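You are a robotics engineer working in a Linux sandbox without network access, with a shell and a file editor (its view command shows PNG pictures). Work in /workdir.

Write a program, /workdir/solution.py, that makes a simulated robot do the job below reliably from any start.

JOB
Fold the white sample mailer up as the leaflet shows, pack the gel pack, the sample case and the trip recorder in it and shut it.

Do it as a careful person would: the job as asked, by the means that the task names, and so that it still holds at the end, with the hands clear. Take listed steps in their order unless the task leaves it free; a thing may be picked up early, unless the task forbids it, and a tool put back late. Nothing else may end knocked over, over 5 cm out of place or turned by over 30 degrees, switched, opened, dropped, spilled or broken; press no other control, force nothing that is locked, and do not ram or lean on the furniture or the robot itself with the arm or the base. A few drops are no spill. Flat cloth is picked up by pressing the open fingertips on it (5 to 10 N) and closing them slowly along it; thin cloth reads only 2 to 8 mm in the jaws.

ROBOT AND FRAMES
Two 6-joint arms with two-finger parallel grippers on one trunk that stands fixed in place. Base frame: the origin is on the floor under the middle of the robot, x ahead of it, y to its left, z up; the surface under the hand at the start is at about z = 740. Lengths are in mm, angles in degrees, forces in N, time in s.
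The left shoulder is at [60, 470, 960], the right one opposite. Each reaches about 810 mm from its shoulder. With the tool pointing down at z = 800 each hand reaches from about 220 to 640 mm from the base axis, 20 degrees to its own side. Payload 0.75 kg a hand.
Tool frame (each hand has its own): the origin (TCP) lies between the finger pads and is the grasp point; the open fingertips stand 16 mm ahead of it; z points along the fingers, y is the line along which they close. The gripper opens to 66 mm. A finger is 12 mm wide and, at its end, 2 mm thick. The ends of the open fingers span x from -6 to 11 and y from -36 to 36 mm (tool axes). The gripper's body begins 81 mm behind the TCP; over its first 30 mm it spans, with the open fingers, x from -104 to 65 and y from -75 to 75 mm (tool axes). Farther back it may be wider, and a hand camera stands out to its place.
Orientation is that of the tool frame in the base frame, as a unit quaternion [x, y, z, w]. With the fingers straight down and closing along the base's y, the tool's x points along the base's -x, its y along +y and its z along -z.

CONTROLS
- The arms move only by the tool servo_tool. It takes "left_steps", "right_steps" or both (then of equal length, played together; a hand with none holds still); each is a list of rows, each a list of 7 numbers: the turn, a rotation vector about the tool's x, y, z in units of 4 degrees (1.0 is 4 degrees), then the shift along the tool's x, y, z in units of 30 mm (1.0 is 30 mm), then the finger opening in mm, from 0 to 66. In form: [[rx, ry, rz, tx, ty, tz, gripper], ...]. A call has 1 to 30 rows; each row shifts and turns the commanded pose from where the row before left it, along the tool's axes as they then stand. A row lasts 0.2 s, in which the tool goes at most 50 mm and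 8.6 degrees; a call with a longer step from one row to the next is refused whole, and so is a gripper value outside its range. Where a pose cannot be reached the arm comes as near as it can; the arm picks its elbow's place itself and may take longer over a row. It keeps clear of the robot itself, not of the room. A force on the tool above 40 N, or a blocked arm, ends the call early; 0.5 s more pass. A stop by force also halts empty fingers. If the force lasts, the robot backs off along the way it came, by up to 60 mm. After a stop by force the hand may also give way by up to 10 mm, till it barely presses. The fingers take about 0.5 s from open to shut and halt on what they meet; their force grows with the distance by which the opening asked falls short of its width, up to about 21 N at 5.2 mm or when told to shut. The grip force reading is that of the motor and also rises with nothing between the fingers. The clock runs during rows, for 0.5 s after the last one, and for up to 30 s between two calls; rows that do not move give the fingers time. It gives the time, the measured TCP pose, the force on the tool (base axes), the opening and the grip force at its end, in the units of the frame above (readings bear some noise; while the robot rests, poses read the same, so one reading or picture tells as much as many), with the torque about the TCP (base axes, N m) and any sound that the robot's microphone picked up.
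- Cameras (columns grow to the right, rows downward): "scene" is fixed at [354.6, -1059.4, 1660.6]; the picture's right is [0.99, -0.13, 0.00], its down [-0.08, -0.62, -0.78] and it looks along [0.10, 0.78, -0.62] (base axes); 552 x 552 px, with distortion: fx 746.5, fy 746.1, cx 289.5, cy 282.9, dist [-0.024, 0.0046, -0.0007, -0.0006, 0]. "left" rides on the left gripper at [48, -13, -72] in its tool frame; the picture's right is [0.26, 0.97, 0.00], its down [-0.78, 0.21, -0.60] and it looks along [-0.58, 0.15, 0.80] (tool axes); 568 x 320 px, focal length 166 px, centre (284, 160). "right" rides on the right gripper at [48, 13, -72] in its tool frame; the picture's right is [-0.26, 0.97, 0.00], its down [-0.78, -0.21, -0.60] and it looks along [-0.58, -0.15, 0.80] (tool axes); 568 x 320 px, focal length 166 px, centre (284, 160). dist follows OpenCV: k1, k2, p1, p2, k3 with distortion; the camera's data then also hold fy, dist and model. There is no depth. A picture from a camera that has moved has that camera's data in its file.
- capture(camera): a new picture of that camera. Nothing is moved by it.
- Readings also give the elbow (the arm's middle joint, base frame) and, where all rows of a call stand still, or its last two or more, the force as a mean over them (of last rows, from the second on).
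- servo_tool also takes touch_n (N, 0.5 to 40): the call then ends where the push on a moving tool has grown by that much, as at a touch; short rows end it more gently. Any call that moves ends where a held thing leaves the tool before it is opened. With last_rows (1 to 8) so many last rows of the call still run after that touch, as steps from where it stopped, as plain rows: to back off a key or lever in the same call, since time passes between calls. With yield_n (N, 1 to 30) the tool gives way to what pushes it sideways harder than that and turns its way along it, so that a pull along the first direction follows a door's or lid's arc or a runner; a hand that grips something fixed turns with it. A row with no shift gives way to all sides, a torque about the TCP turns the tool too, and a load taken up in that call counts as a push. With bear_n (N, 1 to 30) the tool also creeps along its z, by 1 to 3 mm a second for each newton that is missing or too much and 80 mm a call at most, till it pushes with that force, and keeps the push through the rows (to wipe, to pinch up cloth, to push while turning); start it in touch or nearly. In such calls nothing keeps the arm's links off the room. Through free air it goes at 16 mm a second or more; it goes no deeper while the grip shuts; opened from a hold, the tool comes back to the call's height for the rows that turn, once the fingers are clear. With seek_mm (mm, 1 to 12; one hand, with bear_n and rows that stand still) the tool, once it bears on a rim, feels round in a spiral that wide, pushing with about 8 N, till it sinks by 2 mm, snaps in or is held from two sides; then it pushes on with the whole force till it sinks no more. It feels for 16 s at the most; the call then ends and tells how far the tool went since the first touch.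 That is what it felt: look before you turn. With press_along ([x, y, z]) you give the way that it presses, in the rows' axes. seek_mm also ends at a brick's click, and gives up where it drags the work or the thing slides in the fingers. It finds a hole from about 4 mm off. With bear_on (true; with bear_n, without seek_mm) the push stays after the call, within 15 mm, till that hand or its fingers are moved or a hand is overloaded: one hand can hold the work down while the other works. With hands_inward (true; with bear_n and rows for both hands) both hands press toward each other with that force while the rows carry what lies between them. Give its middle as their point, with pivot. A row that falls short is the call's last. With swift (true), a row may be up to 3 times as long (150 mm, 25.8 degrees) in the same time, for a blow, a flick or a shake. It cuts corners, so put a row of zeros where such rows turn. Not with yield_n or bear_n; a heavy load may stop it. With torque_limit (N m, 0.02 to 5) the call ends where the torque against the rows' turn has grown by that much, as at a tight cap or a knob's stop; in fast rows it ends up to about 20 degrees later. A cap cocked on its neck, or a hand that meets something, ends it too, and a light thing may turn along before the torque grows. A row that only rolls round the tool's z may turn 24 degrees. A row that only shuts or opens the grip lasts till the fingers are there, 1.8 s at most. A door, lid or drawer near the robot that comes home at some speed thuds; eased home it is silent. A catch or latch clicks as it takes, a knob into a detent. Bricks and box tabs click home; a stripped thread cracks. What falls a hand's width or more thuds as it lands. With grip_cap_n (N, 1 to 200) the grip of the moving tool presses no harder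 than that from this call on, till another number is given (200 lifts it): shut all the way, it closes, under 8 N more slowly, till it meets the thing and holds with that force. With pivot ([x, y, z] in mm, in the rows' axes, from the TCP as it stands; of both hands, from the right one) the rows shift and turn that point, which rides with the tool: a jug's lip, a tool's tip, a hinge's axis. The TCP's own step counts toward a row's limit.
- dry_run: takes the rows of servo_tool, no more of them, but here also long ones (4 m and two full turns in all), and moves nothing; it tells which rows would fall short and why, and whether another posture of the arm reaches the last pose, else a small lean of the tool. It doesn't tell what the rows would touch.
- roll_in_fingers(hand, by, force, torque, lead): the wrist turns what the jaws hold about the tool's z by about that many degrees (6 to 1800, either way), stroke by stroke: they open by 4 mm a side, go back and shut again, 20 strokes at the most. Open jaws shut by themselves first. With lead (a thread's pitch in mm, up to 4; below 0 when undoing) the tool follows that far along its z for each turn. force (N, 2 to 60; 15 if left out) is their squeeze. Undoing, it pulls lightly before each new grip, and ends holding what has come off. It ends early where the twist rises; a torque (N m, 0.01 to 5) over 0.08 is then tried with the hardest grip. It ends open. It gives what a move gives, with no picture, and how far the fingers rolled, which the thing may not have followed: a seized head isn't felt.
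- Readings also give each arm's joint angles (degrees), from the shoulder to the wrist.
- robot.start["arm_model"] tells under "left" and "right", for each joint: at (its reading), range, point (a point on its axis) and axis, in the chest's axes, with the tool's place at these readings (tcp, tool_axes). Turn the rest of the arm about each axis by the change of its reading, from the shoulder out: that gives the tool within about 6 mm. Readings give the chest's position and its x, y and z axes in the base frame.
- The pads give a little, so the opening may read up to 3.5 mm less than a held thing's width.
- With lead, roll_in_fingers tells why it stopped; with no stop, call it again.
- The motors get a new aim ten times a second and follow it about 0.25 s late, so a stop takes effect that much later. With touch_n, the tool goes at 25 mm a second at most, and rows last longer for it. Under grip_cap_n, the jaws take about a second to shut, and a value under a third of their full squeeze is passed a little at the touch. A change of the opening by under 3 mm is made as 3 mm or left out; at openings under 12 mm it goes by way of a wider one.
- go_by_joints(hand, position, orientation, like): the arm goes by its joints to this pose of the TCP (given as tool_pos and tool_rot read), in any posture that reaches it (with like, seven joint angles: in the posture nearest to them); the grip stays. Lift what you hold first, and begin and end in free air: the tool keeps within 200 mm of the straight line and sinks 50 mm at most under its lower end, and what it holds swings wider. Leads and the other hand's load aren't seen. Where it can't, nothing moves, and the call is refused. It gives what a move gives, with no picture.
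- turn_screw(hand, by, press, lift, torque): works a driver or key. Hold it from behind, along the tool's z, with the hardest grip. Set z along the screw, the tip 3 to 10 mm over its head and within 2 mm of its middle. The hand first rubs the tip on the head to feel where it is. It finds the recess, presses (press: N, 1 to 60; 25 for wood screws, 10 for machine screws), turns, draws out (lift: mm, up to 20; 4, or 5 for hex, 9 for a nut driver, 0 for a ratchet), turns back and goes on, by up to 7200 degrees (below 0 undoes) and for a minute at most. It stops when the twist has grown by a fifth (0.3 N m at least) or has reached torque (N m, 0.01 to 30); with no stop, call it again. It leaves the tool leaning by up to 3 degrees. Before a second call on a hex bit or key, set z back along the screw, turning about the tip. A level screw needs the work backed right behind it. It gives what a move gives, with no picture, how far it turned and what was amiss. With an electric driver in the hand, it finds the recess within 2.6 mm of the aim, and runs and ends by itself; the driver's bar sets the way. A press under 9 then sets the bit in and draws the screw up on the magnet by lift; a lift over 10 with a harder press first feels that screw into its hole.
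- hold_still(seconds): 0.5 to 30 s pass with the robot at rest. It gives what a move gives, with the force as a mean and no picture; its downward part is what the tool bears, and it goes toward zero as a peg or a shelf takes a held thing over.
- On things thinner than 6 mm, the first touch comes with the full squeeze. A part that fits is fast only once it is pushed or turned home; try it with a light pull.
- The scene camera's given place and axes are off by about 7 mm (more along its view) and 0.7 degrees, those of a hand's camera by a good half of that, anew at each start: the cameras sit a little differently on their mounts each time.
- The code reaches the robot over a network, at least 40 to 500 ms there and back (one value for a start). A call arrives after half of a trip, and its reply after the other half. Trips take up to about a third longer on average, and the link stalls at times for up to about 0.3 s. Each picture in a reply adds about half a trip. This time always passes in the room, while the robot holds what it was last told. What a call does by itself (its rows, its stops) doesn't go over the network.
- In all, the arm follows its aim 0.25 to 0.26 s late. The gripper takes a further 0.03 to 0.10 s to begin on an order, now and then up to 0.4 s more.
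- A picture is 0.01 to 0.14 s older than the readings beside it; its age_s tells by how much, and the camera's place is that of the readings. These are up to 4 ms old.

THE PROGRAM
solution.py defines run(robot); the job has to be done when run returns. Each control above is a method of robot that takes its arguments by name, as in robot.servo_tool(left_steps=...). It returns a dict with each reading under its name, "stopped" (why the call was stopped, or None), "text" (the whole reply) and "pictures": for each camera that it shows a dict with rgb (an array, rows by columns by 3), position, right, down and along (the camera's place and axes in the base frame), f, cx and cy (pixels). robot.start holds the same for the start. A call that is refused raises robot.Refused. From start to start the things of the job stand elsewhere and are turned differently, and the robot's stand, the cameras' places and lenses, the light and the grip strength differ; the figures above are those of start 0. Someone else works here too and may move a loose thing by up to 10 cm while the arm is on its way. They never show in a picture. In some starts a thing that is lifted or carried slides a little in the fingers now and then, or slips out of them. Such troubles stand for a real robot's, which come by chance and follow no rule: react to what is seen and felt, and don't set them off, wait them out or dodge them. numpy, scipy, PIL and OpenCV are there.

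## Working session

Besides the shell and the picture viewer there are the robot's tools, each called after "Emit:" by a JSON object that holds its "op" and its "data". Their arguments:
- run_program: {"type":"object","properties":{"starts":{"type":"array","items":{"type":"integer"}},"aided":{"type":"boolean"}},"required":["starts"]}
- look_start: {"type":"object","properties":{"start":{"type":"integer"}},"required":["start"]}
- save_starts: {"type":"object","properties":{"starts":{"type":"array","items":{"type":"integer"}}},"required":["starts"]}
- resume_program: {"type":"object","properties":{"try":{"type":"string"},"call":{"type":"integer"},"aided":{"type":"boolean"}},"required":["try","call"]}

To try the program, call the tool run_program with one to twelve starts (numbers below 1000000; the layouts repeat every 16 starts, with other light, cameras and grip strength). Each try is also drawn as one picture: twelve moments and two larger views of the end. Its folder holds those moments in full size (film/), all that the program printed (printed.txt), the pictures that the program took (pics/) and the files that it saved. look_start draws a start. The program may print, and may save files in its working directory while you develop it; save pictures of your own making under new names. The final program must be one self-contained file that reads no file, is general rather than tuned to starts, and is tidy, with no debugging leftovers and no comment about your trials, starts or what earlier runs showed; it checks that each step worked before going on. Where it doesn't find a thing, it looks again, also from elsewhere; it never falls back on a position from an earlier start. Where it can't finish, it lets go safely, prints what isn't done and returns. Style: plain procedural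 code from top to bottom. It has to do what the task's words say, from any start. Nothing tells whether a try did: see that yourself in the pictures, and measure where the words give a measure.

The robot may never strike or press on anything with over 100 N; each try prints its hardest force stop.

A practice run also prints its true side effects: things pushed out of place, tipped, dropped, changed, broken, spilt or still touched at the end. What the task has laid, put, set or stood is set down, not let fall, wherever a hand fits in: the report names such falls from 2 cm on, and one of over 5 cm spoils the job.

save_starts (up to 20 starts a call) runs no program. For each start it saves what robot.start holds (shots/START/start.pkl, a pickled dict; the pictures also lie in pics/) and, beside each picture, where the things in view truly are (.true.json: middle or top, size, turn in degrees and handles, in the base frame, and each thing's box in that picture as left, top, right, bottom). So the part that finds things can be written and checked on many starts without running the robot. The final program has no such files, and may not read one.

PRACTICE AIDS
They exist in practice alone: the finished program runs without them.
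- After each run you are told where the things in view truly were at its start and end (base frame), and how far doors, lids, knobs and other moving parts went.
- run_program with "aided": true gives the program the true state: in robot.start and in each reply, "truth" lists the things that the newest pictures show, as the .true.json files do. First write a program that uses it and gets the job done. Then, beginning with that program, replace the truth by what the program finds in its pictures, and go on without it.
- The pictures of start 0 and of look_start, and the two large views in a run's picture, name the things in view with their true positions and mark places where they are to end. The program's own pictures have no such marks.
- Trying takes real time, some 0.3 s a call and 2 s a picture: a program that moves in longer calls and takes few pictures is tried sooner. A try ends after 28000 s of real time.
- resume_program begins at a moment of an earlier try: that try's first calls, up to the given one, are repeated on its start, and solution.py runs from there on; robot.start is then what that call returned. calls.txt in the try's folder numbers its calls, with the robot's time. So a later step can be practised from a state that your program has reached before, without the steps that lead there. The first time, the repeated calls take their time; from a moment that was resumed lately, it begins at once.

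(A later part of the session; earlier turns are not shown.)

```bash
cd /workdir; cat mk.sh; wc -l src/*; cat src/a_core.py
```

```text
#!/bin/bash
cd /workdir; cat src/a_core.py src/b_vision.py src/c_steps.py src/z_dev.py src/e.py > solution.py; python3 -c "compile(open('solution.py').read(),'s','exec')"
  412 src/a_core.py
  392 src/b_vision.py
  891 src/c_steps.py
    4 src/e.py
   99 src/z_dev.py
 1798 total
"""Folds the sample mailer, packs it and shuts it.

Lengths are in mm, angles in degrees, forces in N. Poses are 4 x 4 matrices.
The mailer's frame has its origin under the middle of the floor, X along the
front wall and Y toward the lid.
"""
import re

import cv2
import numpy as np
from scipy.optimize import least_squares
from scipy.spatial.transform import Rotation

HANDS = ('left', 'right')
SIDE = {'left': 1, 'right': -1}
OTHER = {'left': 'right', 'right': 'left'}
TABLE = 740.0
EX, EY, EZ = np.eye(3)

S = {}  # what the program knows: the robot, its last reply, the arms, the mailer


class Trouble(Exception):
    """A step can't be finished."""


# ---------------------------------------------------------------- geometry

def sin(deg):
    return np.sin(np.radians(deg))


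def cos(deg):
    return np.cos(np.radians(deg))


def wrap(deg, period=360):
    return (deg + period / 2) % period - period / 2


def unit(v):
    return np.array(v, float) / np.linalg.norm(v)


def heading(v):
    return np.degrees(np.arctan2(v[1], v[0]))


def level(deg):
    return np.array([cos(deg), sin(deg), 0.0])


def turn(axis, deg):
    x, y, z = axis
    k = np.array([[0, -z, y], [z, 0, -x], [-y, x, 0]]) / np.linalg.norm(axis)
    return np.eye(3) + sin(deg) * k + (1 - cos(deg)) * k @ k


def turn_vector(R):
    return np.degrees(Rotation.from_matrix(R).as_rotvec())


def pose(R, p):
    T = np.eye(4)
    T[:3, :3], T[:3, 3] = R, p
    return T


def inverse(T):
    return pose(T[:3, :3].T, -T[:3, :3].T @ T[:3, 3])


def apply(T, points):
    return np.asarray(points, float) @ T[:3, :3].T + T[:3, 3]


def shifted(T, by):
    return pose(T[:3, :3], T[:3, 3] + by)


def twist(x, centre=(0, 0, 0)):
    """A shift x[:3] and a turn x[3:] about centre."""
    R = Rotation.from_rotvec(np.radians(x[3:6])).as_matrix()
    return pose(R, x[:3] + centre - R @ centre)


def difference(A, B):
    """The twist that leads from A to B, in A's axes."""
    D = inverse(A) @ B
    return np.r_[D[:3, 3], turn_vector(D[:3, :3])]


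def axes(along, closing):
    """Tool axes with the fingers along one direction, closing along another."""
    z = unit(along)
    y = unit(closing - z * (z @ closing))
    return np.column_stack([np.cross(y, z), y, z])


def placed(R, point, on_tool):
    """The tool pose that puts the tool's point on_tool at point."""
    return pose(R, np.asarray(point, float) - R @ np.asarray(on_tool, float))


def line(A, B, step=20, angle=5):
    """Poses from A (left out) to B."""
    d = difference(A, B)
    n = int(np.ceil(max(np.linalg.norm(d[:3]) / step, np.linalg.norm(d[3:]) / angle, 1)))
    return [A @ twist(d * (i + 1) / n) for i in range(n)]


# ---------------------------------------------------------------- the mailer's blank

def mirrored(points):
    return [(-x, y) for x, y in reversed(points)]


def both_halves(points):
    return points + mirrored(points)


def blank():
    """For each panel: its parent, a point and the axis of its crease, and its outline."""
    panels = {
        'floor': (None, (0, 0), (1, 0), both_halves([(91.5, -56.6), (91.5, 56.6)])),
        'front wall': ('floor', (0, -56.6), (-1, 0), both_halves([(92, -99.6), (92, -56.6)])),
        'wall top': ('front wall', (0, -99.6), (-1, 0), both_halves([(88.4, -106.6), (88.4, -99.6)])),
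        'inner wall': ('wall top', (0, -106.6), (-1, 0), both_halves(
            [(32.5, -146), (35, -149), (66, -149), (68.5, -146), (86, -146), (88.4, -106.6)])),
        'back wall': ('floor', (0, 56.6), (1, 0), both_halves([(92, 56.6), (92, 99.7)])),
        'lid': ('back wall', (0, 99.7), (1, 0), both_halves([(87, 99.7), (87, 202.7)])),
        'flap': ('lid', (0, 202.7), (1, 0), both_halves([(81.8, 202.7), (71.3, 236.6)]))}
    for s, name, flip in ((1, 'right ', list), (-1, 'left ', mirrored)):
        panels[name + 'side'] = ('floor', (91.5 * s, 0), (0, -s), flip(
            [(91.5, -53.3), (134.6, -53.3), (134.6, 53.3), (91.5, 53.3)]))
        panels[name + 'front ear'] = (name + 'side', (0, -53.3), (-1, 0), flip(
            [(94.5, -53.3), (94.5, -108.4), (123, -108.4), (132.3, -89), (132.5, -53.3)]))
        panels[name + 'back ear'] = (name + 'side', (0, 53.3), (1, 0), flip(
            [(94.5, 53.3), (132.5, 53.3), (132.4, 83), (122.5, 102.5), (94.5, 102.5)]))
        panels[name + 'wing'] = ('lid', (87 * s, 0), (0, -s), flip(
            [(87, 105.3), (95, 107), (101, 111.3), (112.5, 125), (122.2, 143), (122.2, 181), (87, 195.2)]))
    return panels


PANELS = blank()
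CREASES = list(PANELS)[1:]
SLOT = [(31.8, -52), (31.8, -47.5), (68.7, -47.5), (68.7, -52)]
CARD = 3.0

# In the order of packing: length, width and height; the place across the mailer's floor;
# the range of hue, and the least saturation and brightness of its colour.
THINGS = {'gel pack': {'size': (79, 44, 22), 'place': -50, 'colour': (198, 227, 0.68, 0.25)},
          'sample case': {'size': (78, 44, 24), 'place': 52, 'colour': (120, 176, 0.45, 0.08)},
          'trip recorder': {'size': (68, 32, 18), 'place': 0, 'colour': (32, 74, 0.45, 0.18)}}


# ---------------------------------------------------------------- what has to be estimated

def unknowns():
    """Where each unknown lies in the estimate, and how far off it may be at first."""
    parts = {'mailer': [300, 300, 180], 'scene': [6, 6, 14, 0.6, 0.6, 0.6]}
    for hand in HANDS:
        parts[hand, 'joints'] = [1.2, 0.8, 0.8, 2.5, 2.5, 2.5]
        parts[hand, 'stand'] = [6, 4, 3, 0.4, 0.4, 0.1]
        parts[hand, 'camera'] = [4, 4, 8, 0.3, 0.3, 0.3]
        parts[hand, 'rest'] = [0.7, 0.7, 0.7, 0.15, 0.15, 0.15]
    parts.update({name: [0.1] for name in CREASES})
    ends = np.cumsum([len(v) for v in parts.values()])
    at = {key: np.arange(end - len(v), end) for (key, v), end in zip(parts.items(), ends)}
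    return at, np.concatenate(list(parts.values()))


AT, SPREAD = unknowns()


def believe(key, value, spread):
    """Drops what was known of an unknown and takes a new guess for it."""
    at = AT[key]
    S['x'][at] = value
    S['P'][at, :] = S['P'][:, at] = 0
    S['P'][at, at] = np.square(spread)


def mailer(x=None):
    px, py, yaw = (S['x'] if x is None else x)[AT['mailer']]
    return pose(turn(EZ, yaw), [px, py, TABLE])


def angle_of(panel):
    return S['x'][AT[panel][0]]


def panel_poses(x):
    """What carries each panel from the flat blank to where it stands, in the mailer's frame."""
    poses = {'floor': np.eye(4)}
    for name in CREASES:
        parent, point, axis, _ = PANELS[name]
        R, p = turn([*axis, 0], x[AT[name][0]]), np.array([*point, CARD / 2])
        poses[name] = poses[parent] @ pose(R, p - R @ p)
    return poses


def given_pose(picture):
    R = np.column_stack([picture['right'], picture['down'], picture['along']])
    return pose(Rotation.from_matrix(R).as_matrix(), picture['position'])


# ---------------------------------------------------------------- arms

JOINTS = [0, 1, 3, 4, 5, 6]
LOWEST = np.array([-170, -100, 8, -165, 10, -170])
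HIGHEST = np.array([170, 68, 170, 165, 122, 170])
FRICTION = np.array([0.14, 0.68, 0.43, 0.2, 0.22, 0.1])     # degrees of lag
STIFFNESS = np.array([1350, 4600, 6000, 700, 1850, 400])    # N mm per degree
DROOP = np.array([0, -0.15, 0, 0, 0, 0])
CHEST = np.array([0, 0, 960.0])


def forward(hand, q):
    """The tool's pose by the arm's model, and its change per degree of each joint."""
    model = S[hand]['model']
    R, t, columns = np.eye(3), CHEST, []
    for angle, k in zip(q, JOINTS):
        axis, point = unit(model['axis'][k]), np.array(model['point'][k])
        columns.append((R @ axis, R @ point + t))
        Q = turn(axis, angle - model['at'][k])
        t, R = t + R @ (point - Q @ point), R @ Q
    T = pose(R @ S[hand]['tool axes'], R @ model['tcp'] + t)
    a, p = np.array(columns).transpose(1, 0, 2)
    return T, np.vstack([np.radians(np.cross(a, T[:3, 3] - p).T), a.T])


def shoulder(hand):
    return CHEST + S[hand]['model']['point'][1]


def backward(hand, T, q):
    """Joint angles near q for a pose by the model, and how far they miss it."""
    q, weight = np.array(q, float), np.array([1, 1, 1, 3.5, 3.5, 3.5])
    for _ in range(30):
        C, J = forward(hand, q)
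        miss = weight * np.r_[T[:3, 3] - C[:3, 3], turn_vector(T[:3, :3] @ C[:3, :3].T)]
        if np.linalg.norm(miss) < 0.02:
            break
        J = J * weight[:, None]
        step = np.linalg.solve(J.T @ J + 1e-3 * np.eye(6), J.T @ miss)
        q += step * min(1, 25 / np.abs(step).max())
    return q, np.linalg.norm(miss)


def true_pose(hand, q, x=None):
    """Where the tool truly is at these joint readings, by the estimate x."""
    x = S['x'] if x is None else x
    return (twist(x[AT[hand, 'stand']], shoulder(hand)) @ forward(hand, q + x[AT[hand, 'joints']])[0]
            @ twist(x[AT[hand, 'rest']]))


def joints_for(hand, T, near):
    """The joint readings at which the tool truly is at T, or None."""
    stand, offsets, rest = (S['x'][AT[hand, part]] for part in ('stand', 'joints', 'rest'))
    q, miss = backward(hand, inverse(twist(stand, shoulder(hand))) @ T @ inverse(twist(rest)), near + offsets)
    q = q - offsets
    return q if miss < 0.5 and np.all(q > LOWEST) and np.all(q < HIGHEST) else None


def posture_for(hand, T):
    """Joint readings for T with the elbow up and the wrist bent down, or None."""
    wrist = T[:3, 3] - 200 * T[:3, 2] - shoulder(hand)
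    if np.linalg.norm(wrist) > 604:
        return None
    for roll in (0, 120, -120):
        seed = np.array([-SIDE[hand] * heading(wrist), 20, 80, 0, 70, roll])
        q = joints_for(hand, T, seed)
        if q is not None:
            return q
    return None


def read_pose(hand):
    reply = S['reply']
    return pose(Rotation.from_quat(reply[hand + '_tool_rot']).as_matrix(), reply[hand + '_tool_pos'])


def read_joints(hand):
    return backward(hand, read_pose(hand), np.array(S['reply'][hand + '_joint angles'])[JOINTS])[0]


def where(hand, on_tool=None):
    """The tool's pose as it stands, or the place of a point of it."""
    T = true_pose(hand, read_joints(hand))
    return T if on_tool is None else apply(T, on_tool)


def aim(hand):
    """The pose that the hand was last sent to."""
    return true_pose(hand, S[hand]['q'])


def begin(robot):
    S.update(robot=robot, reply=robot.start, things={}, clicks=0, hold=0, x=np.zeros(len(SPREAD)), P=np.diag(SPREAD ** 2))
    for hand in HANDS:
        model = robot.start['arm_model'][hand]
        S[hand] = {'model': model, 'gap': 66.0, 'force': np.zeros(3), 'trips': 0,
                   'tool axes': Rotation.from_matrix(np.array(model['tool_axes']).T).as_matrix()}
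        S[hand].update(command=read_pose(hand), q=read_joints(hand),
                       mount=inverse(read_pose(hand)) @ given_pose(robot.start['pictures'][hand]))


def give(hand, q, force):
    """How far the joints give when the fingertips press with that force."""
    return np.degrees(forward(hand, q)[1][:3].T @ force) / STIFFNESS


def drive(plans, rest=2, lead=1):
    """Plays, for each hand, a list of (joint readings, force to press with, finger gap).

    The joints are soft, so each command leads by what friction and that force
    take. Returns False if the robot stopped the move.
    """
    commands = {}
    count = max(len(plan) for plan in plans.values()) + rest
    for hand, plan in plans.items():
        arm, sense, commands[hand] = S[hand], np.zeros(6), []
        for i in range(count):
            q, force, gap = plan[min(i, len(plan) - 1)]
            push, before = give(hand, q, force), give(hand, arm['q'], arm['force'])
            sense = np.clip(sense + (q + push - arm['q'] - before) / 0.08, -1, 1) * (i < count - 1 or rest == 0)
            commands[hand].append((forward(hand, q + lead * FRICTION * sense + DROOP + push)[0], gap))
            arm.update(q=q, force=force, gap=gap)
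    return play(commands)


def play(commands):
    """Sends the hands through their lists of (commanded pose, finger gap)."""
    rows, source = {hand: [] for hand in commands}, []
    for i, aims in enumerate(zip(*commands.values())):
        parts = max(len(line(S[hand]['command'], T, 48, 8.4)) for hand, (T, _) in zip(commands, aims))
        source += [i] * parts
        for hand, (T, gap) in zip(commands, aims):
            for left in range(parts, 0, -1):
                d = difference(S[hand]['command'], T) / left
                rows[hand].append([*map(float, np.r_[d[3:] / 4, d[:3] / 30]), float(gap)])
                S[hand]['command'] = S[hand]['command'] @ twist(d)
    for i in range(0, len(source), 30):
        S['reply'] = S['robot'].servo_tool(**{hand + '_steps': r[i:i + 30] for hand, r in rows.items()})
        S['clicks'] += str(S['reply'].get('heard')).count('click')
        if S['reply']['stopped']:
            for hand in HANDS:
                S[hand].update(command=read_pose(hand), trips=0)
            slip = re.search(r'row (\d+).*left the tool', S['reply']['stopped'])
            if slip:
                done = source[min(i + int(slip[1]), len(source)) - 1]
                return play({hand: aims[done + 1:] or aims[-1:] for hand, aims in commands.items()})
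            for hand in HANDS:
                S[hand].update(q=read_joints(hand), force=np.zeros(3))
            return False
    return True


def take_bearings(hand):
    """At rest in free air, corrects the tally of the commands by where the arm has got to."""
    arm = S[hand]
    arm['trips'] += 1
    miss = difference(forward(hand, arm['q'])[0], read_pose(hand))
    if np.linalg.norm(miss[:3]) > 4: dbg('   miss', hand, miss)  #D
    arm['command'] = arm['command'] @ twist(miss * max(1 / arm['trips'], 0.4))


def plan_for(hand, poses, force=(0, 0, 0), gap=None):
    """A plan through the poses; force and gap are one value or one for each pose."""
    forces = np.broadcast_to(np.array(force, float), (len(poses), 3))
    gaps = np.broadcast_to(S[hand]['gap'] if gap is None else gap, len(poses))
    q, plan = S[hand]['q'], []
    for T, f, g in zip(poses, forces, gaps):
        q = joints_for(hand, T, q)
        if q is None:
            raise Trouble(f'the {hand} hand does not reach {T[:3, 3].round()}')
        plan.append((q, f, g))
    return plan


def follow(hand, poses, force=(0, 0, 0), gap=None, rest=2):
    return drive({hand: plan_for(hand, poses, force, gap)}, rest)


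def move(hand, T, force=(0, 0, 0), gap=None, step=20, rest=2):
    return follow(hand, line(aim(hand), T, step), force, gap, rest)


def travel(goals, gaps=None):
    """Swings one hand or both through free air, joint by joint, to their goal poses."""
    plans = {}
    for hand, T in goals.items():
        q0, q1 = S[hand]['q'], posture_for(hand, T)
        if q1 is None:
            raise Trouble(f'the {hand} hand does not reach {T[:3, 3].round()}')
        gap = (gaps or {}).get(hand, S[hand]['gap'])
        marks = [true_pose(hand, q) for q in np.linspace(q0, q1, 6)]
        size = np.sum([np.abs(np.linalg.norm(difference(A, B).reshape(2, 3), axis=1))
                       for A, B in zip(marks, marks[1:])], axis=0)
        n = int(max(size[0] / 30, size[1] / 5.5)) + 2
        plans[hand] = []
        for share in (1 - cos(np.linspace(0, 180, n + 1)[1:])) / 2:
            q = q0 + (q1 - q0) * share
            C = true_pose(hand, q)
            sag = marks[0][2, 3] + (T[2, 3] - marks[0][2, 3]) * share - C[2, 3]
            raised = joints_for(hand, shifted(C, sag * EZ), q) if sag > 1 else None
            plans[hand].append((q if raised is None else raised, np.zeros(3), gap))
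    if not drive(plans):
        raise Trouble('an arm met something on its way')
    for hand in goals:
        take_bearings(hand)
```

```bash
cd /workdir; cat src/b_vision.py
```

```text
# ---------------------------------------------------------------- pictures

def take(camera):
    return view_of(camera, S['robot'].capture(camera=camera)['pictures'][camera])


def view_of(camera, picture):
    """A picture with what is needed to measure in it."""
    view = dict(picture, camera=camera)
    red = picture['rgb'][:, :, 0].astype(np.float32)
    view['light'] = np.log(cv2.GaussianBlur(red, (0, 0), 0.7) + 25)
    dark = (picture['rgb'].mean(2) < 0.25 * np.percentile(picture['rgb'].mean(2), 88)).astype(np.uint8)
    dark = cv2.morphologyEx(dark, cv2.MORPH_OPEN, np.ones((5, 5), np.uint8))
    view['robot'] = cv2.dilate(dark, np.ones((7, 7), np.uint8)).astype(np.float32)
    if camera in HANDS:
        tool = given_pose(picture) @ inverse(S[camera]['mount'])
        view['q'] = backward(camera, tool, read_joints(camera))[0]
    return view


def camera_pose(view, x=None):
    x, camera = S['x'] if x is None else x, view['camera']
    if camera == 'scene':
        return given_pose(view) @ twist(x[AT['scene']])
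    return true_pose(camera, view['q'], x) @ S[camera]['mount'] @ twist(x[AT[camera, 'camera']])


def project(view, points):
    """Pixels of points given in the camera's frame."""
    depth = np.maximum(points[..., 2], 1e-3)
    a, b = points[..., 0] / depth, points[..., 1] / depth
    if 'dist' in view:
        k1, k2, p1, p2, k3 = view['dist']
        r = np.minimum(a * a + b * b, 2)
        a, b = a * k + 2 * p1 * a * b + p2 * (r + 2 * a * a), b * k + p1 * (r + 2 * b * b) + 2 * p2 * a * b
    return np.stack([view['f'] * a + view['cx'], view.get('fy', view['f']) * b + view['cy']], -1)


def sample(image, pixels, outside=None):
    pixels = np.clip(pixels, -9999, 9999).astype(np.float32)
    border = cv2.BORDER_REPLICATE if outside is None else cv2.BORDER_CONSTANT
    return cv2.remap(image, pixels[..., 0], pixels[..., 1], cv2.INTER_LINEAR, borderMode=border,
                     borderValue=outside or 0)


def across(view, points, along, outward):
    """Pixels of edge points, and unit vectors along and outward across the edge there."""
    pixels = project(view, points)
    t = project(view, points + 0.5 * along) - pixels
    t /= np.linalg.norm(t, axis=1, keepdims=True) + 1e-9
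    n = t[:, ::-1] * [1, -1]
    n *= np.where(((project(view, points + 0.5 * outward) - pixels) * n).sum(1) < 0, -1, 1)[:, None]
    return pixels, t, n


def steps_across(view, pixels, t, n, offsets):
    """How much the light falls going outward, at each offset across each edge point."""
    spots = pixels[:, None] + offsets[..., None] * n[:, None]
    fall = 0
    for along in (-1, 0, 1):
        inner, outer = (np.exp(sample(view['light'], spots + along * t[:, None] + s * n[:, None])) for s in (-1, 1))
        fall = fall + (inner - outer) / 3
    return fall / np.exp(sample(view['light'], spots)).max(1, keepdims=True), spots


def best_offsets(score, offsets, reach):
    """The strongest near peak of each row of scores: its offset and its height."""
    peak = np.zeros_like(score, bool)
    peak[:, 1:-1] = (score[:, 1:-1] >= score[:, :-2]) & (score[:, 1:-1] > score[:, 2:])
    merit = np.minimum(score, 0.25) * np.exp(-0.5 * (offsets / (0.8 * reach)) ** 2) + 0.1 * score
    k, i = np.clip(np.argmax(np.where(peak, merit, -1), 1), 1, len(offsets) - 2), np.arange(len(score))
    a, b, c = score[i, k - 1], score[i, k], score[i, k + 1]
    return offsets[k] + 0.25 * np.clip((a - c) / np.minimum(a - 2 * b + c, -1e-6), -1, 1), b * peak[i, k]


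def refine(x, keys, misfit, scale, noise):
    """Steps from x toward the estimate that agrees best with the pixel misfits and with what is known."""
    at = np.concatenate([AT[key] for key in keys])
    r = misfit(x)
    J = np.zeros((len(r), len(x)))
    for i in at:
        J[:, i] = (misfit(x + 0.01 * (np.arange(len(x)) == i)) - r) / 0.01
    known, start = np.linalg.inv(S['P']), x
    for _ in range(4):
        now = r + J @ (x - start)
        weight = 1 / (1 + (now / scale) ** 2) ** 2 / noise ** 2
        P = np.linalg.inv(known + J.T @ (J * weight[:, None]))
        x = x - P @ (J.T @ (weight * now) + known @ (x - S['x']))
    return x, (P + P.T) / 2


# ---------------------------------------------------------------- the fingers in the hand's picture

def finger_edges():
    """Points on the outline of the open fingers' ends, with the way along and the way out."""
    rows = []
    for s in (1, -1):
        rows += [([x, 33 * s, 16], EX, EZ) for x in np.linspace(1, 7, 8)]
        for x, back, out in ((9.1, [0.19, 0.46 * s, -1], EX), (-1.1, [-0.32, 0.08 * s, -1], -EX)):
            rows += [(np.add([x, 33 * s, 16], np.multiply(k, back)), back, out) for k in np.linspace(3, 18, 8)]
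    return np.array(rows).transpose(1, 0, 2)


def find_fingers(view):
    """Learns from the open fingers' outline how the camera sits on the hand."""
    hand, at = view['camera'], AT[view['camera'], 'camera']
    points, along, outward = finger_edges()

    def seen_from(x):
        return inverse(S[hand]['mount'] @ twist(x[at]))

    x = S['x'].copy()
    T = seen_from(x)
    n = across(view, apply(T, points), along @ T[:3, :3].T, outward @ T[:3, :3].T)[2]
    shifts = np.stack(np.meshgrid(np.arange(-14, 15.), np.arange(-14, 15.), np.arange(-24, 25., 2)), -1).reshape(-1, 3)
    pixels = project(view, apply(T, points) - shifts[:, None])
    rise = sample(view['light'], pixels + 1.5 * n) - sample(view['light'], pixels - 1.5 * n)
    x[at[:3]] += shifts[np.argmax(np.minimum(rise, 0.6).sum(1))]
    for reach in (3, 2):
        T = seen_from(x)
        pixels, t, n = across(view, apply(T, points), along @ T[:3, :3].T, outward @ T[:3, :3].T)
        offsets = np.arange(-reach, reach + 0.1, 0.5)
        offset, strength = best_offsets(-steps_across(view, pixels, t, n, offsets[None])[0], offsets, reach)
        found, good = pixels + offset[:, None] * n, strength > 0.15

        def misfit(x):
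            return ((project(view, apply(seen_from(x), points)) - found) * n).sum(1)[good]

        x, P = refine(x, [(hand, 'camera')], misfit, 0.4 * reach, 0.8)
    if np.sum(np.abs(misfit(x)) < 0.8) < 0.7 * len(points):
        return False
    S.update(x=x, P=P)
    return True


# ---------------------------------------------------------------- the mailer in a picture

def inside(points, outline):
    a = np.array(outline, float)
    b = np.roll(a, -1, 0)
    x, y = points[:, :1], points[:, 1:2]
    crossing = (b[:, 0] - a[:, 0]) * (y - a[:, 1]) / (b[:, 1] - a[:, 1] + 1e-12) + a[:, 0]
    return (((a[:, 1] > y) != (b[:, 1] > y)) & (x < crossing)).sum(1) % 2 == 1


def edge_table():
    """Points along the blank's edges: panel, place, way along, way out, and what lies next to it."""
    rows = []
    for index, (name, (parent, _, _, outline)) in enumerate(PANELS.items()):
        for loop in [outline] + ([SLOT, mirrored(SLOT)] if name == 'floor' else []):
            for a, b in zip(np.array(loop, float), np.roll(loop, -1, 0)):
                length = np.linalg.norm(b - a)
                along = (b - a) / length
                out = along[::-1] * [1, -1]
                for s in np.arange(2 + length % 4 / 2, length - 1.9, 4):
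                    p = a + s * along
                    near = [[n for n in PANELS if inside((p + d * out)[None], PANELS[n][3])[0]] for d in (1, 3, 5)]
                    crease = loop is outline and near[0]
                    if not crease or near[0] == [parent]:
                        rows.append([index, *p, CARD / 2, *along, 0, *out, 0, bool(crease), any(near)])
    rows = np.array(rows)
    return {'panel': rows[:, 0].astype(int), 'point': rows[:, 1:4], 'along': rows[:, 4:7], 'out': rows[:, 7:10],
            'crease': rows[:, 10] > 0, 'narrow': rows[:, 11] > 0}


EDGES = edge_table()


def edge_frames(view, x):
    """For each panel, what carries its points on the flat blank into the camera's frame."""
    seen = inverse(camera_pose(view, x)) @ mailer(x)
    return np.array([seen @ T for T in panel_poses(x).values()])


def carried(frames, vectors, shift=1):
    return np.einsum('nij,nj->ni', frames[:, :3, :3], vectors) + shift * frames[:, :3, 3]


def hidden(frames, points, panel):
    """Which points, given in the camera's frame, lie behind another panel."""
    behind = np.zeros(len(points), bool)
    for index, (T, (_, _, _, outline)) in enumerate(zip(frames, PANELS.values())):
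        eye, local = inverse(T)[:3, 3], apply(inverse(T), points)
        face = CARD * (eye[2] > CARD / 2)
        share = (face - eye[2]) / (local[:, 2] - eye[2] + 1e-9)
        hit = eye + share[:, None] * (local - eye)
        behind |= (panel != index) & (share > 0) & (np.abs(local[:, 2] - face) > 0.5) & (share < 1) & inside(hit, outline)
    return behind


def family(panels):
    """Which edge points belong to these panels or to those that hang on them."""
    names = list(panels)
    for name in CREASES:
        names += [name] * (PANELS[name][0] in names)
    return np.isin(EDGES['panel'], [list(PANELS).index(name) for name in names])


def match_edges(view, x, reach, chosen):
    """Looks for the chosen edge points within reach pixels of where x puts them.

    Returns the pixel misfits of the ones that it finds, as a function of the
    estimate, and how clear each of those is that should be in view.
    """
    edges = {key: column[chosen] for key, column in EDGES.items()}
    frames, panel = edge_frames(view, x), edges['panel']
    own = frames[panel]
    lying = np.array([T[2, 2] > 0.97 and abs(apply(T, [*PANELS[n][1], 0])[2]) < 4
                      for n, T in panel_poses(x).items()])[panel]
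    bent = np.array([False] + [abs(x[AT[n][0]]) > 35 for n in CREASES])[panel]
    facing = np.sign(-(carried(own, edges['point']) * own[:, :3, 2]).sum(1))
    local = edges['point'] + np.outer(facing, EZ) * CARD / 2
    points = carried(own, local)
    pixels, t, n = across(view, points, carried(own, edges['along'], 0), carried(own, edges['out'], 0))
    thickness = ((project(view, points - CARD * facing[:, None] * own[:, :3, 2]) - pixels) * n).sum(1)
    offsets = np.arange(-reach - 0.5, reach + 0.6, 0.5)
    fall, spots = steps_across(view, pixels, t, n, offsets[None])
    rim = steps_across(view, pixels, t, n, offsets + np.maximum(thickness, 0)[:, None])[0]
    score = np.where(lying[:, None], fall, (np.abs(fall) + np.abs(rim)) * 0.7)
    score[sample(view['robot'], spots, 1) > 0.3] = 0
    offset, strength = best_offsets(score, offsets, reach)
    shown = ((points[:, 2] > 25) & (sample(view['robot'], pixels[None], 1)[0] < 0.3) & (bent | ~edges['crease'])
             & ~hidden(frames, points, panel) & ~(edges['narrow'] & (reach > 5)))
    good = shown & (strength > 0.04)
    found = pixels + offset[:, None] * n
    view['dbg'] = (shown, good, pixels)  #D

    def misfit(x):
        at = project(view, carried(edge_frames(view, x)[panel[good]], local[good]))
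        return ((at - found[good]) * n[good]).sum(1) * np.where(lying[good], 1, 0.5)

    return misfit, strength[shown]


def track(view, x, reaches, without=()):
    """Fits the estimate to the mailer's edges. Returns it with the share of the edges that fit, and their number."""
    camera = view['camera']
    keys = ['mailer'] + [n for n in CREASES if S['P'][AT[n][0], AT[n][0]] > 0.05 and n not in without]
    keys += ['scene'] if camera == 'scene' else [(camera, part) for part in ('joints', 'stand', 'camera', 'rest')]
    for reach in reaches:
        misfit, strength = match_edges(view, x, reach, ~family(without))
        if np.sum(strength > 0.04) < 20:
            return x, S['P'], 0, 0
        x, P = refine(x, keys, misfit, 0.25 * reach, 0.5 * reach)
    fits = np.sum(np.abs(misfit(x)) < 0.8)
    return x, P, fits / len(strength), fits


def measure_angle(view, x, panel, unsure):
    """The angle of a panel at which its edges show best; the unsure panels that hang on it are left out."""
    chosen = family([panel]) & ~family([name for name in unsure if PANELS[name][0] == panel]) & ~EDGES['crease']
    angles, scores = np.arange(-45 if 'ear' in panel else 0, 120, 2.5), []
    for angle in angles:
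        trial = x.copy()
        trial[AT[panel]] = angle
        strength = match_edges(view, trial, 1, chosen)[1]
        scores.append(np.sum(np.minimum(strength, 0.3) - 0.08))
    view.setdefault('scan', {})[panel] = angles, np.array(scores)  #D
    return angles[np.argmax(np.convolve(scores, [0.5, 1, 0.5], 'same'))]


def table_map(view, image, middle, half, step, height=0, outside=None):
    """An image of the view redrawn as seen from above: x grows along the rows' index, y along the columns'."""
    ticks = np.arange(-half, half + 0.1, step)
    grid = np.stack(np.meshgrid(middle[0] + ticks, middle[1] + ticks, [TABLE + height], indexing='ij'), -1)[:, :, 0]
    points = apply(inverse(camera_pose(view)), grid)
    pixels = np.where(points[..., 2:] > 20, project(view, points), -9999)
    return sample(image, pixels, outside), grid


def search(view, middle, far, yaws):
    """Slides the mailer's outline over the table's picture. Returns the best places, best first."""
    step, size = 3, 88
    light, grid = table_map(view, view['light'], middle, (far // step + size) * step, step)
    valid = table_map(view, 1 - view['robot'], middle, (far // step + size) * step, step, outside=0)[0] > 0.9
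    eye, poses, found = camera_pose(view)[:3, 3] - [*middle[:2], TABLE], panel_poses(S['x']), []
    ways = np.arange(0, 360, 45)
    rises = []
    for way in ways:
        dx, dy = np.round(2.5 * level(way)[:2]).astype(int)
        inner, outer = (np.roll(np.where(valid, light, np.nan), (s * dx, s * dy), (0, 1)) for s in (1, -1))
        rises.append(np.nan_to_num(np.clip(inner - outer, -0.15, 0.15) - 0.03))
    rises = cv2.GaussianBlur(np.dstack(rises).astype(np.float32), (0, 0), 0.8)
    span = len(light) - 2 * size
    for yaw in yaws:
        shape = np.zeros((2 * size + 1, 2 * size + 1), np.uint8)
        for name, T in poses.items():
            corners = apply(T, [(*p, CARD) for p in PANELS[name][3]]) @ turn(EZ, yaw).T
            corners = eye + (corners - eye) * eye[2] / np.maximum(eye[2] - corners[:, 2:], 20)
            cv2.fillPoly(shape, [np.round(corners[:, 1::-1] / step + size).astype(np.int32)], 1)
        shape = cv2.morphologyEx(shape, cv2.MORPH_CLOSE, np.ones((3, 3), np.uint8))
        slope = np.gradient(cv2.GaussianBlur(shape.astype(np.float32), (0, 0), 2))
        rim = max(cv2.findContours(shape, cv2.RETR_EXTERNAL, cv2.CHAIN_APPROX_NONE)[0], key=len)[::2, 0]
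        score = sum(rises[i:i + span, j:j + span, round(heading([-slope[0][i, j], -slope[1][i, j]]) / 45) % 8]
                    for j, i in rim) / len(rim)
        i, j = np.unravel_index(np.argmax(score), score.shape)
        found.append((score[i, j], *grid[i + size, j + size, :2], yaw))
    best = []
    for _, *place in sorted(found, reverse=True):
        if all(abs(wrap(place[2] - other[2])) > 15 for other in best):
            best.append(place)
    return best[:3]


def locate(view, far=0, swing=0, panels=()):
    """Finds the mailer in a view, within far mm and swing degrees of the estimate, and learns from it.

    The panels named may stand at any angle.
    """
    if view['camera'] in HANDS:
        believe((view['camera'], 'rest'), 0, SPREAD[AT[view['camera'], 'rest']])
    results, place = [], S['x'][AT['mailer']]
    for start in search(view, place, far, place[2] + np.arange(-swing, swing + 1, 3)) if far else [place]:
        x = S['x'].copy()
        x[AT['mailer']] = start
        results.append(track(view, x, (4, 3, 2, 2) if view['camera'] == 'scene' else (12, 8, 5, 3, 2, 2), panels))
    x, P, share, fits = max(results, key=lambda result: result[2])
    view['res'] = [(round(float(r[2]), 2), int(r[3])) for r in results]  #D
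    if share < 0.5 or fits < 40:
        return False
    if panels:
        for panel in panels:
            x[AT[panel]] = measure_angle(view, x, panel, panels)
            believe(panel, x[AT[panel]], 4)
        x, P, _, _ = track(view, x, (2, 2))
    S.update(x=x, P=P)
    return True


# ---------------------------------------------------------------- the things in a picture

WAYS = np.array([level(a)[:2] for a in range(0, 360, 3)])


def corners_of(name):
    """The corners of a thing's box, a little cut, in its own frame: x along it, z up from its foot."""
    length, width, height = THINGS[name]['size']
    return np.array([(sx * (length / 2 - cut), sy * (width / 2 - 2 + cut), z)
                     for sx in (1, -1) for sy in (1, -1) for cut in (0, 2) for z in (1, height - 0.5)])


def patches(view, name):
    """The outlines of the patches that have the thing's colour, the largest first."""
    first, last, saturation, brightness = THINGS[name]['colour']
    hsv = cv2.cvtColor(cv2.GaussianBlur(view['rgb'].astype(np.float32) / 255, (0, 0), 0.6), cv2.COLOR_RGB2HSV)
    mask = cv2.inRange(hsv, (first, saturation, brightness), (last, 1, 1))
    mask = cv2.morphologyEx(mask, cv2.MORPH_OPEN, np.ones((3, 3), np.uint8))
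    loops = cv2.findContours(mask, cv2.RETR_EXTERNAL, cv2.CHAIN_APPROX_NONE)[0]
    return [loop[:, 0] for loop in sorted(loops, key=cv2.contourArea, reverse=True) if len(loop) > 12]


def fit_thing(view, name, points, start, free):
    """Moves the thing from the pose start, along and about its free axes, till its outline runs round the points.

    Returns the pose and how well it agrees, from 0 to 1.
    """
    seen, corners = inverse(camera_pose(view)), corners_of(name)
    hull = cv2.convexHull(points.astype(np.float32))[:, 0]
    rim = np.vstack([np.linspace(a, b, int(np.linalg.norm(b - a)) + 1, False) for a, b in zip(hull, np.roll(hull, -1, 0))])
    rim = rim[::len(rim) // 120 + 1]
    bare = sample(cv2.erode(1 - view['robot'], np.ones((3, 3)), borderValue=0), rim[None], 0)[0] > 0.7

    def moved(x):
        return start @ twist(np.eye(6)[free].T @ x, corners.mean(0))

    def misfit(x):
        outside = (rim @ WAYS.T - (project(view, apply(seen @ moved(x), corners)) @ WAYS.T).max(0)).max(1) + 0.5
        return np.r_[np.where(bare, outside, np.maximum(outside, 0)), x / 25]

    x = least_squares(misfit, np.zeros(3), loss='soft_l1', x_scale=5, max_nfev=40).x
    area = cv2.contourArea(cv2.convexHull(project(view, apply(seen @ moved(x), corners)).astype(np.float32)))
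    close = np.abs(misfit(x)[:len(rim)]) < 1 + 0.025 * np.sqrt(area)
    filled = cv2.contourArea(hull) / area
    return moved(x), close.mean() * min(filled / 0.8, 1.1 / max(filled, 0.1), 1) * min(bare.mean() / 0.6, 1)


def spot_thing(view, name):
    """The thing's pose on the table, if the view shows it."""
    camera, loops, found = camera_pose(view), patches(view, name), [(None, 0.6)]
    for loop in loops[:12]:
        middle = loop.mean(0)
        ray = camera[:3, :3] @ [*(middle - [view['cx'], view['cy']]) / view['f'], 1]
        depth = (TABLE + 15 - camera[2, 3]) / min(ray[2], -1e-6)
        x, y, _ = camera[:3, 3] + depth * ray
        if 170 < x < 820 and abs(y) < 560:
            near = np.vstack([o for o in loops if np.linalg.norm(o.mean(0) - middle) < 75 * view['f'] / depth])
            found += [fit_thing(view, name, near, pose(turn(EZ, yaw), [x, y, TABLE]), [0, 1, 5]) for yaw in (0, 60, 120)]
    view['res'] = max(q for _, q in found[1:] + [(0, 0)])  #D
    return max(found, key=lambda result: result[1])[0]
```

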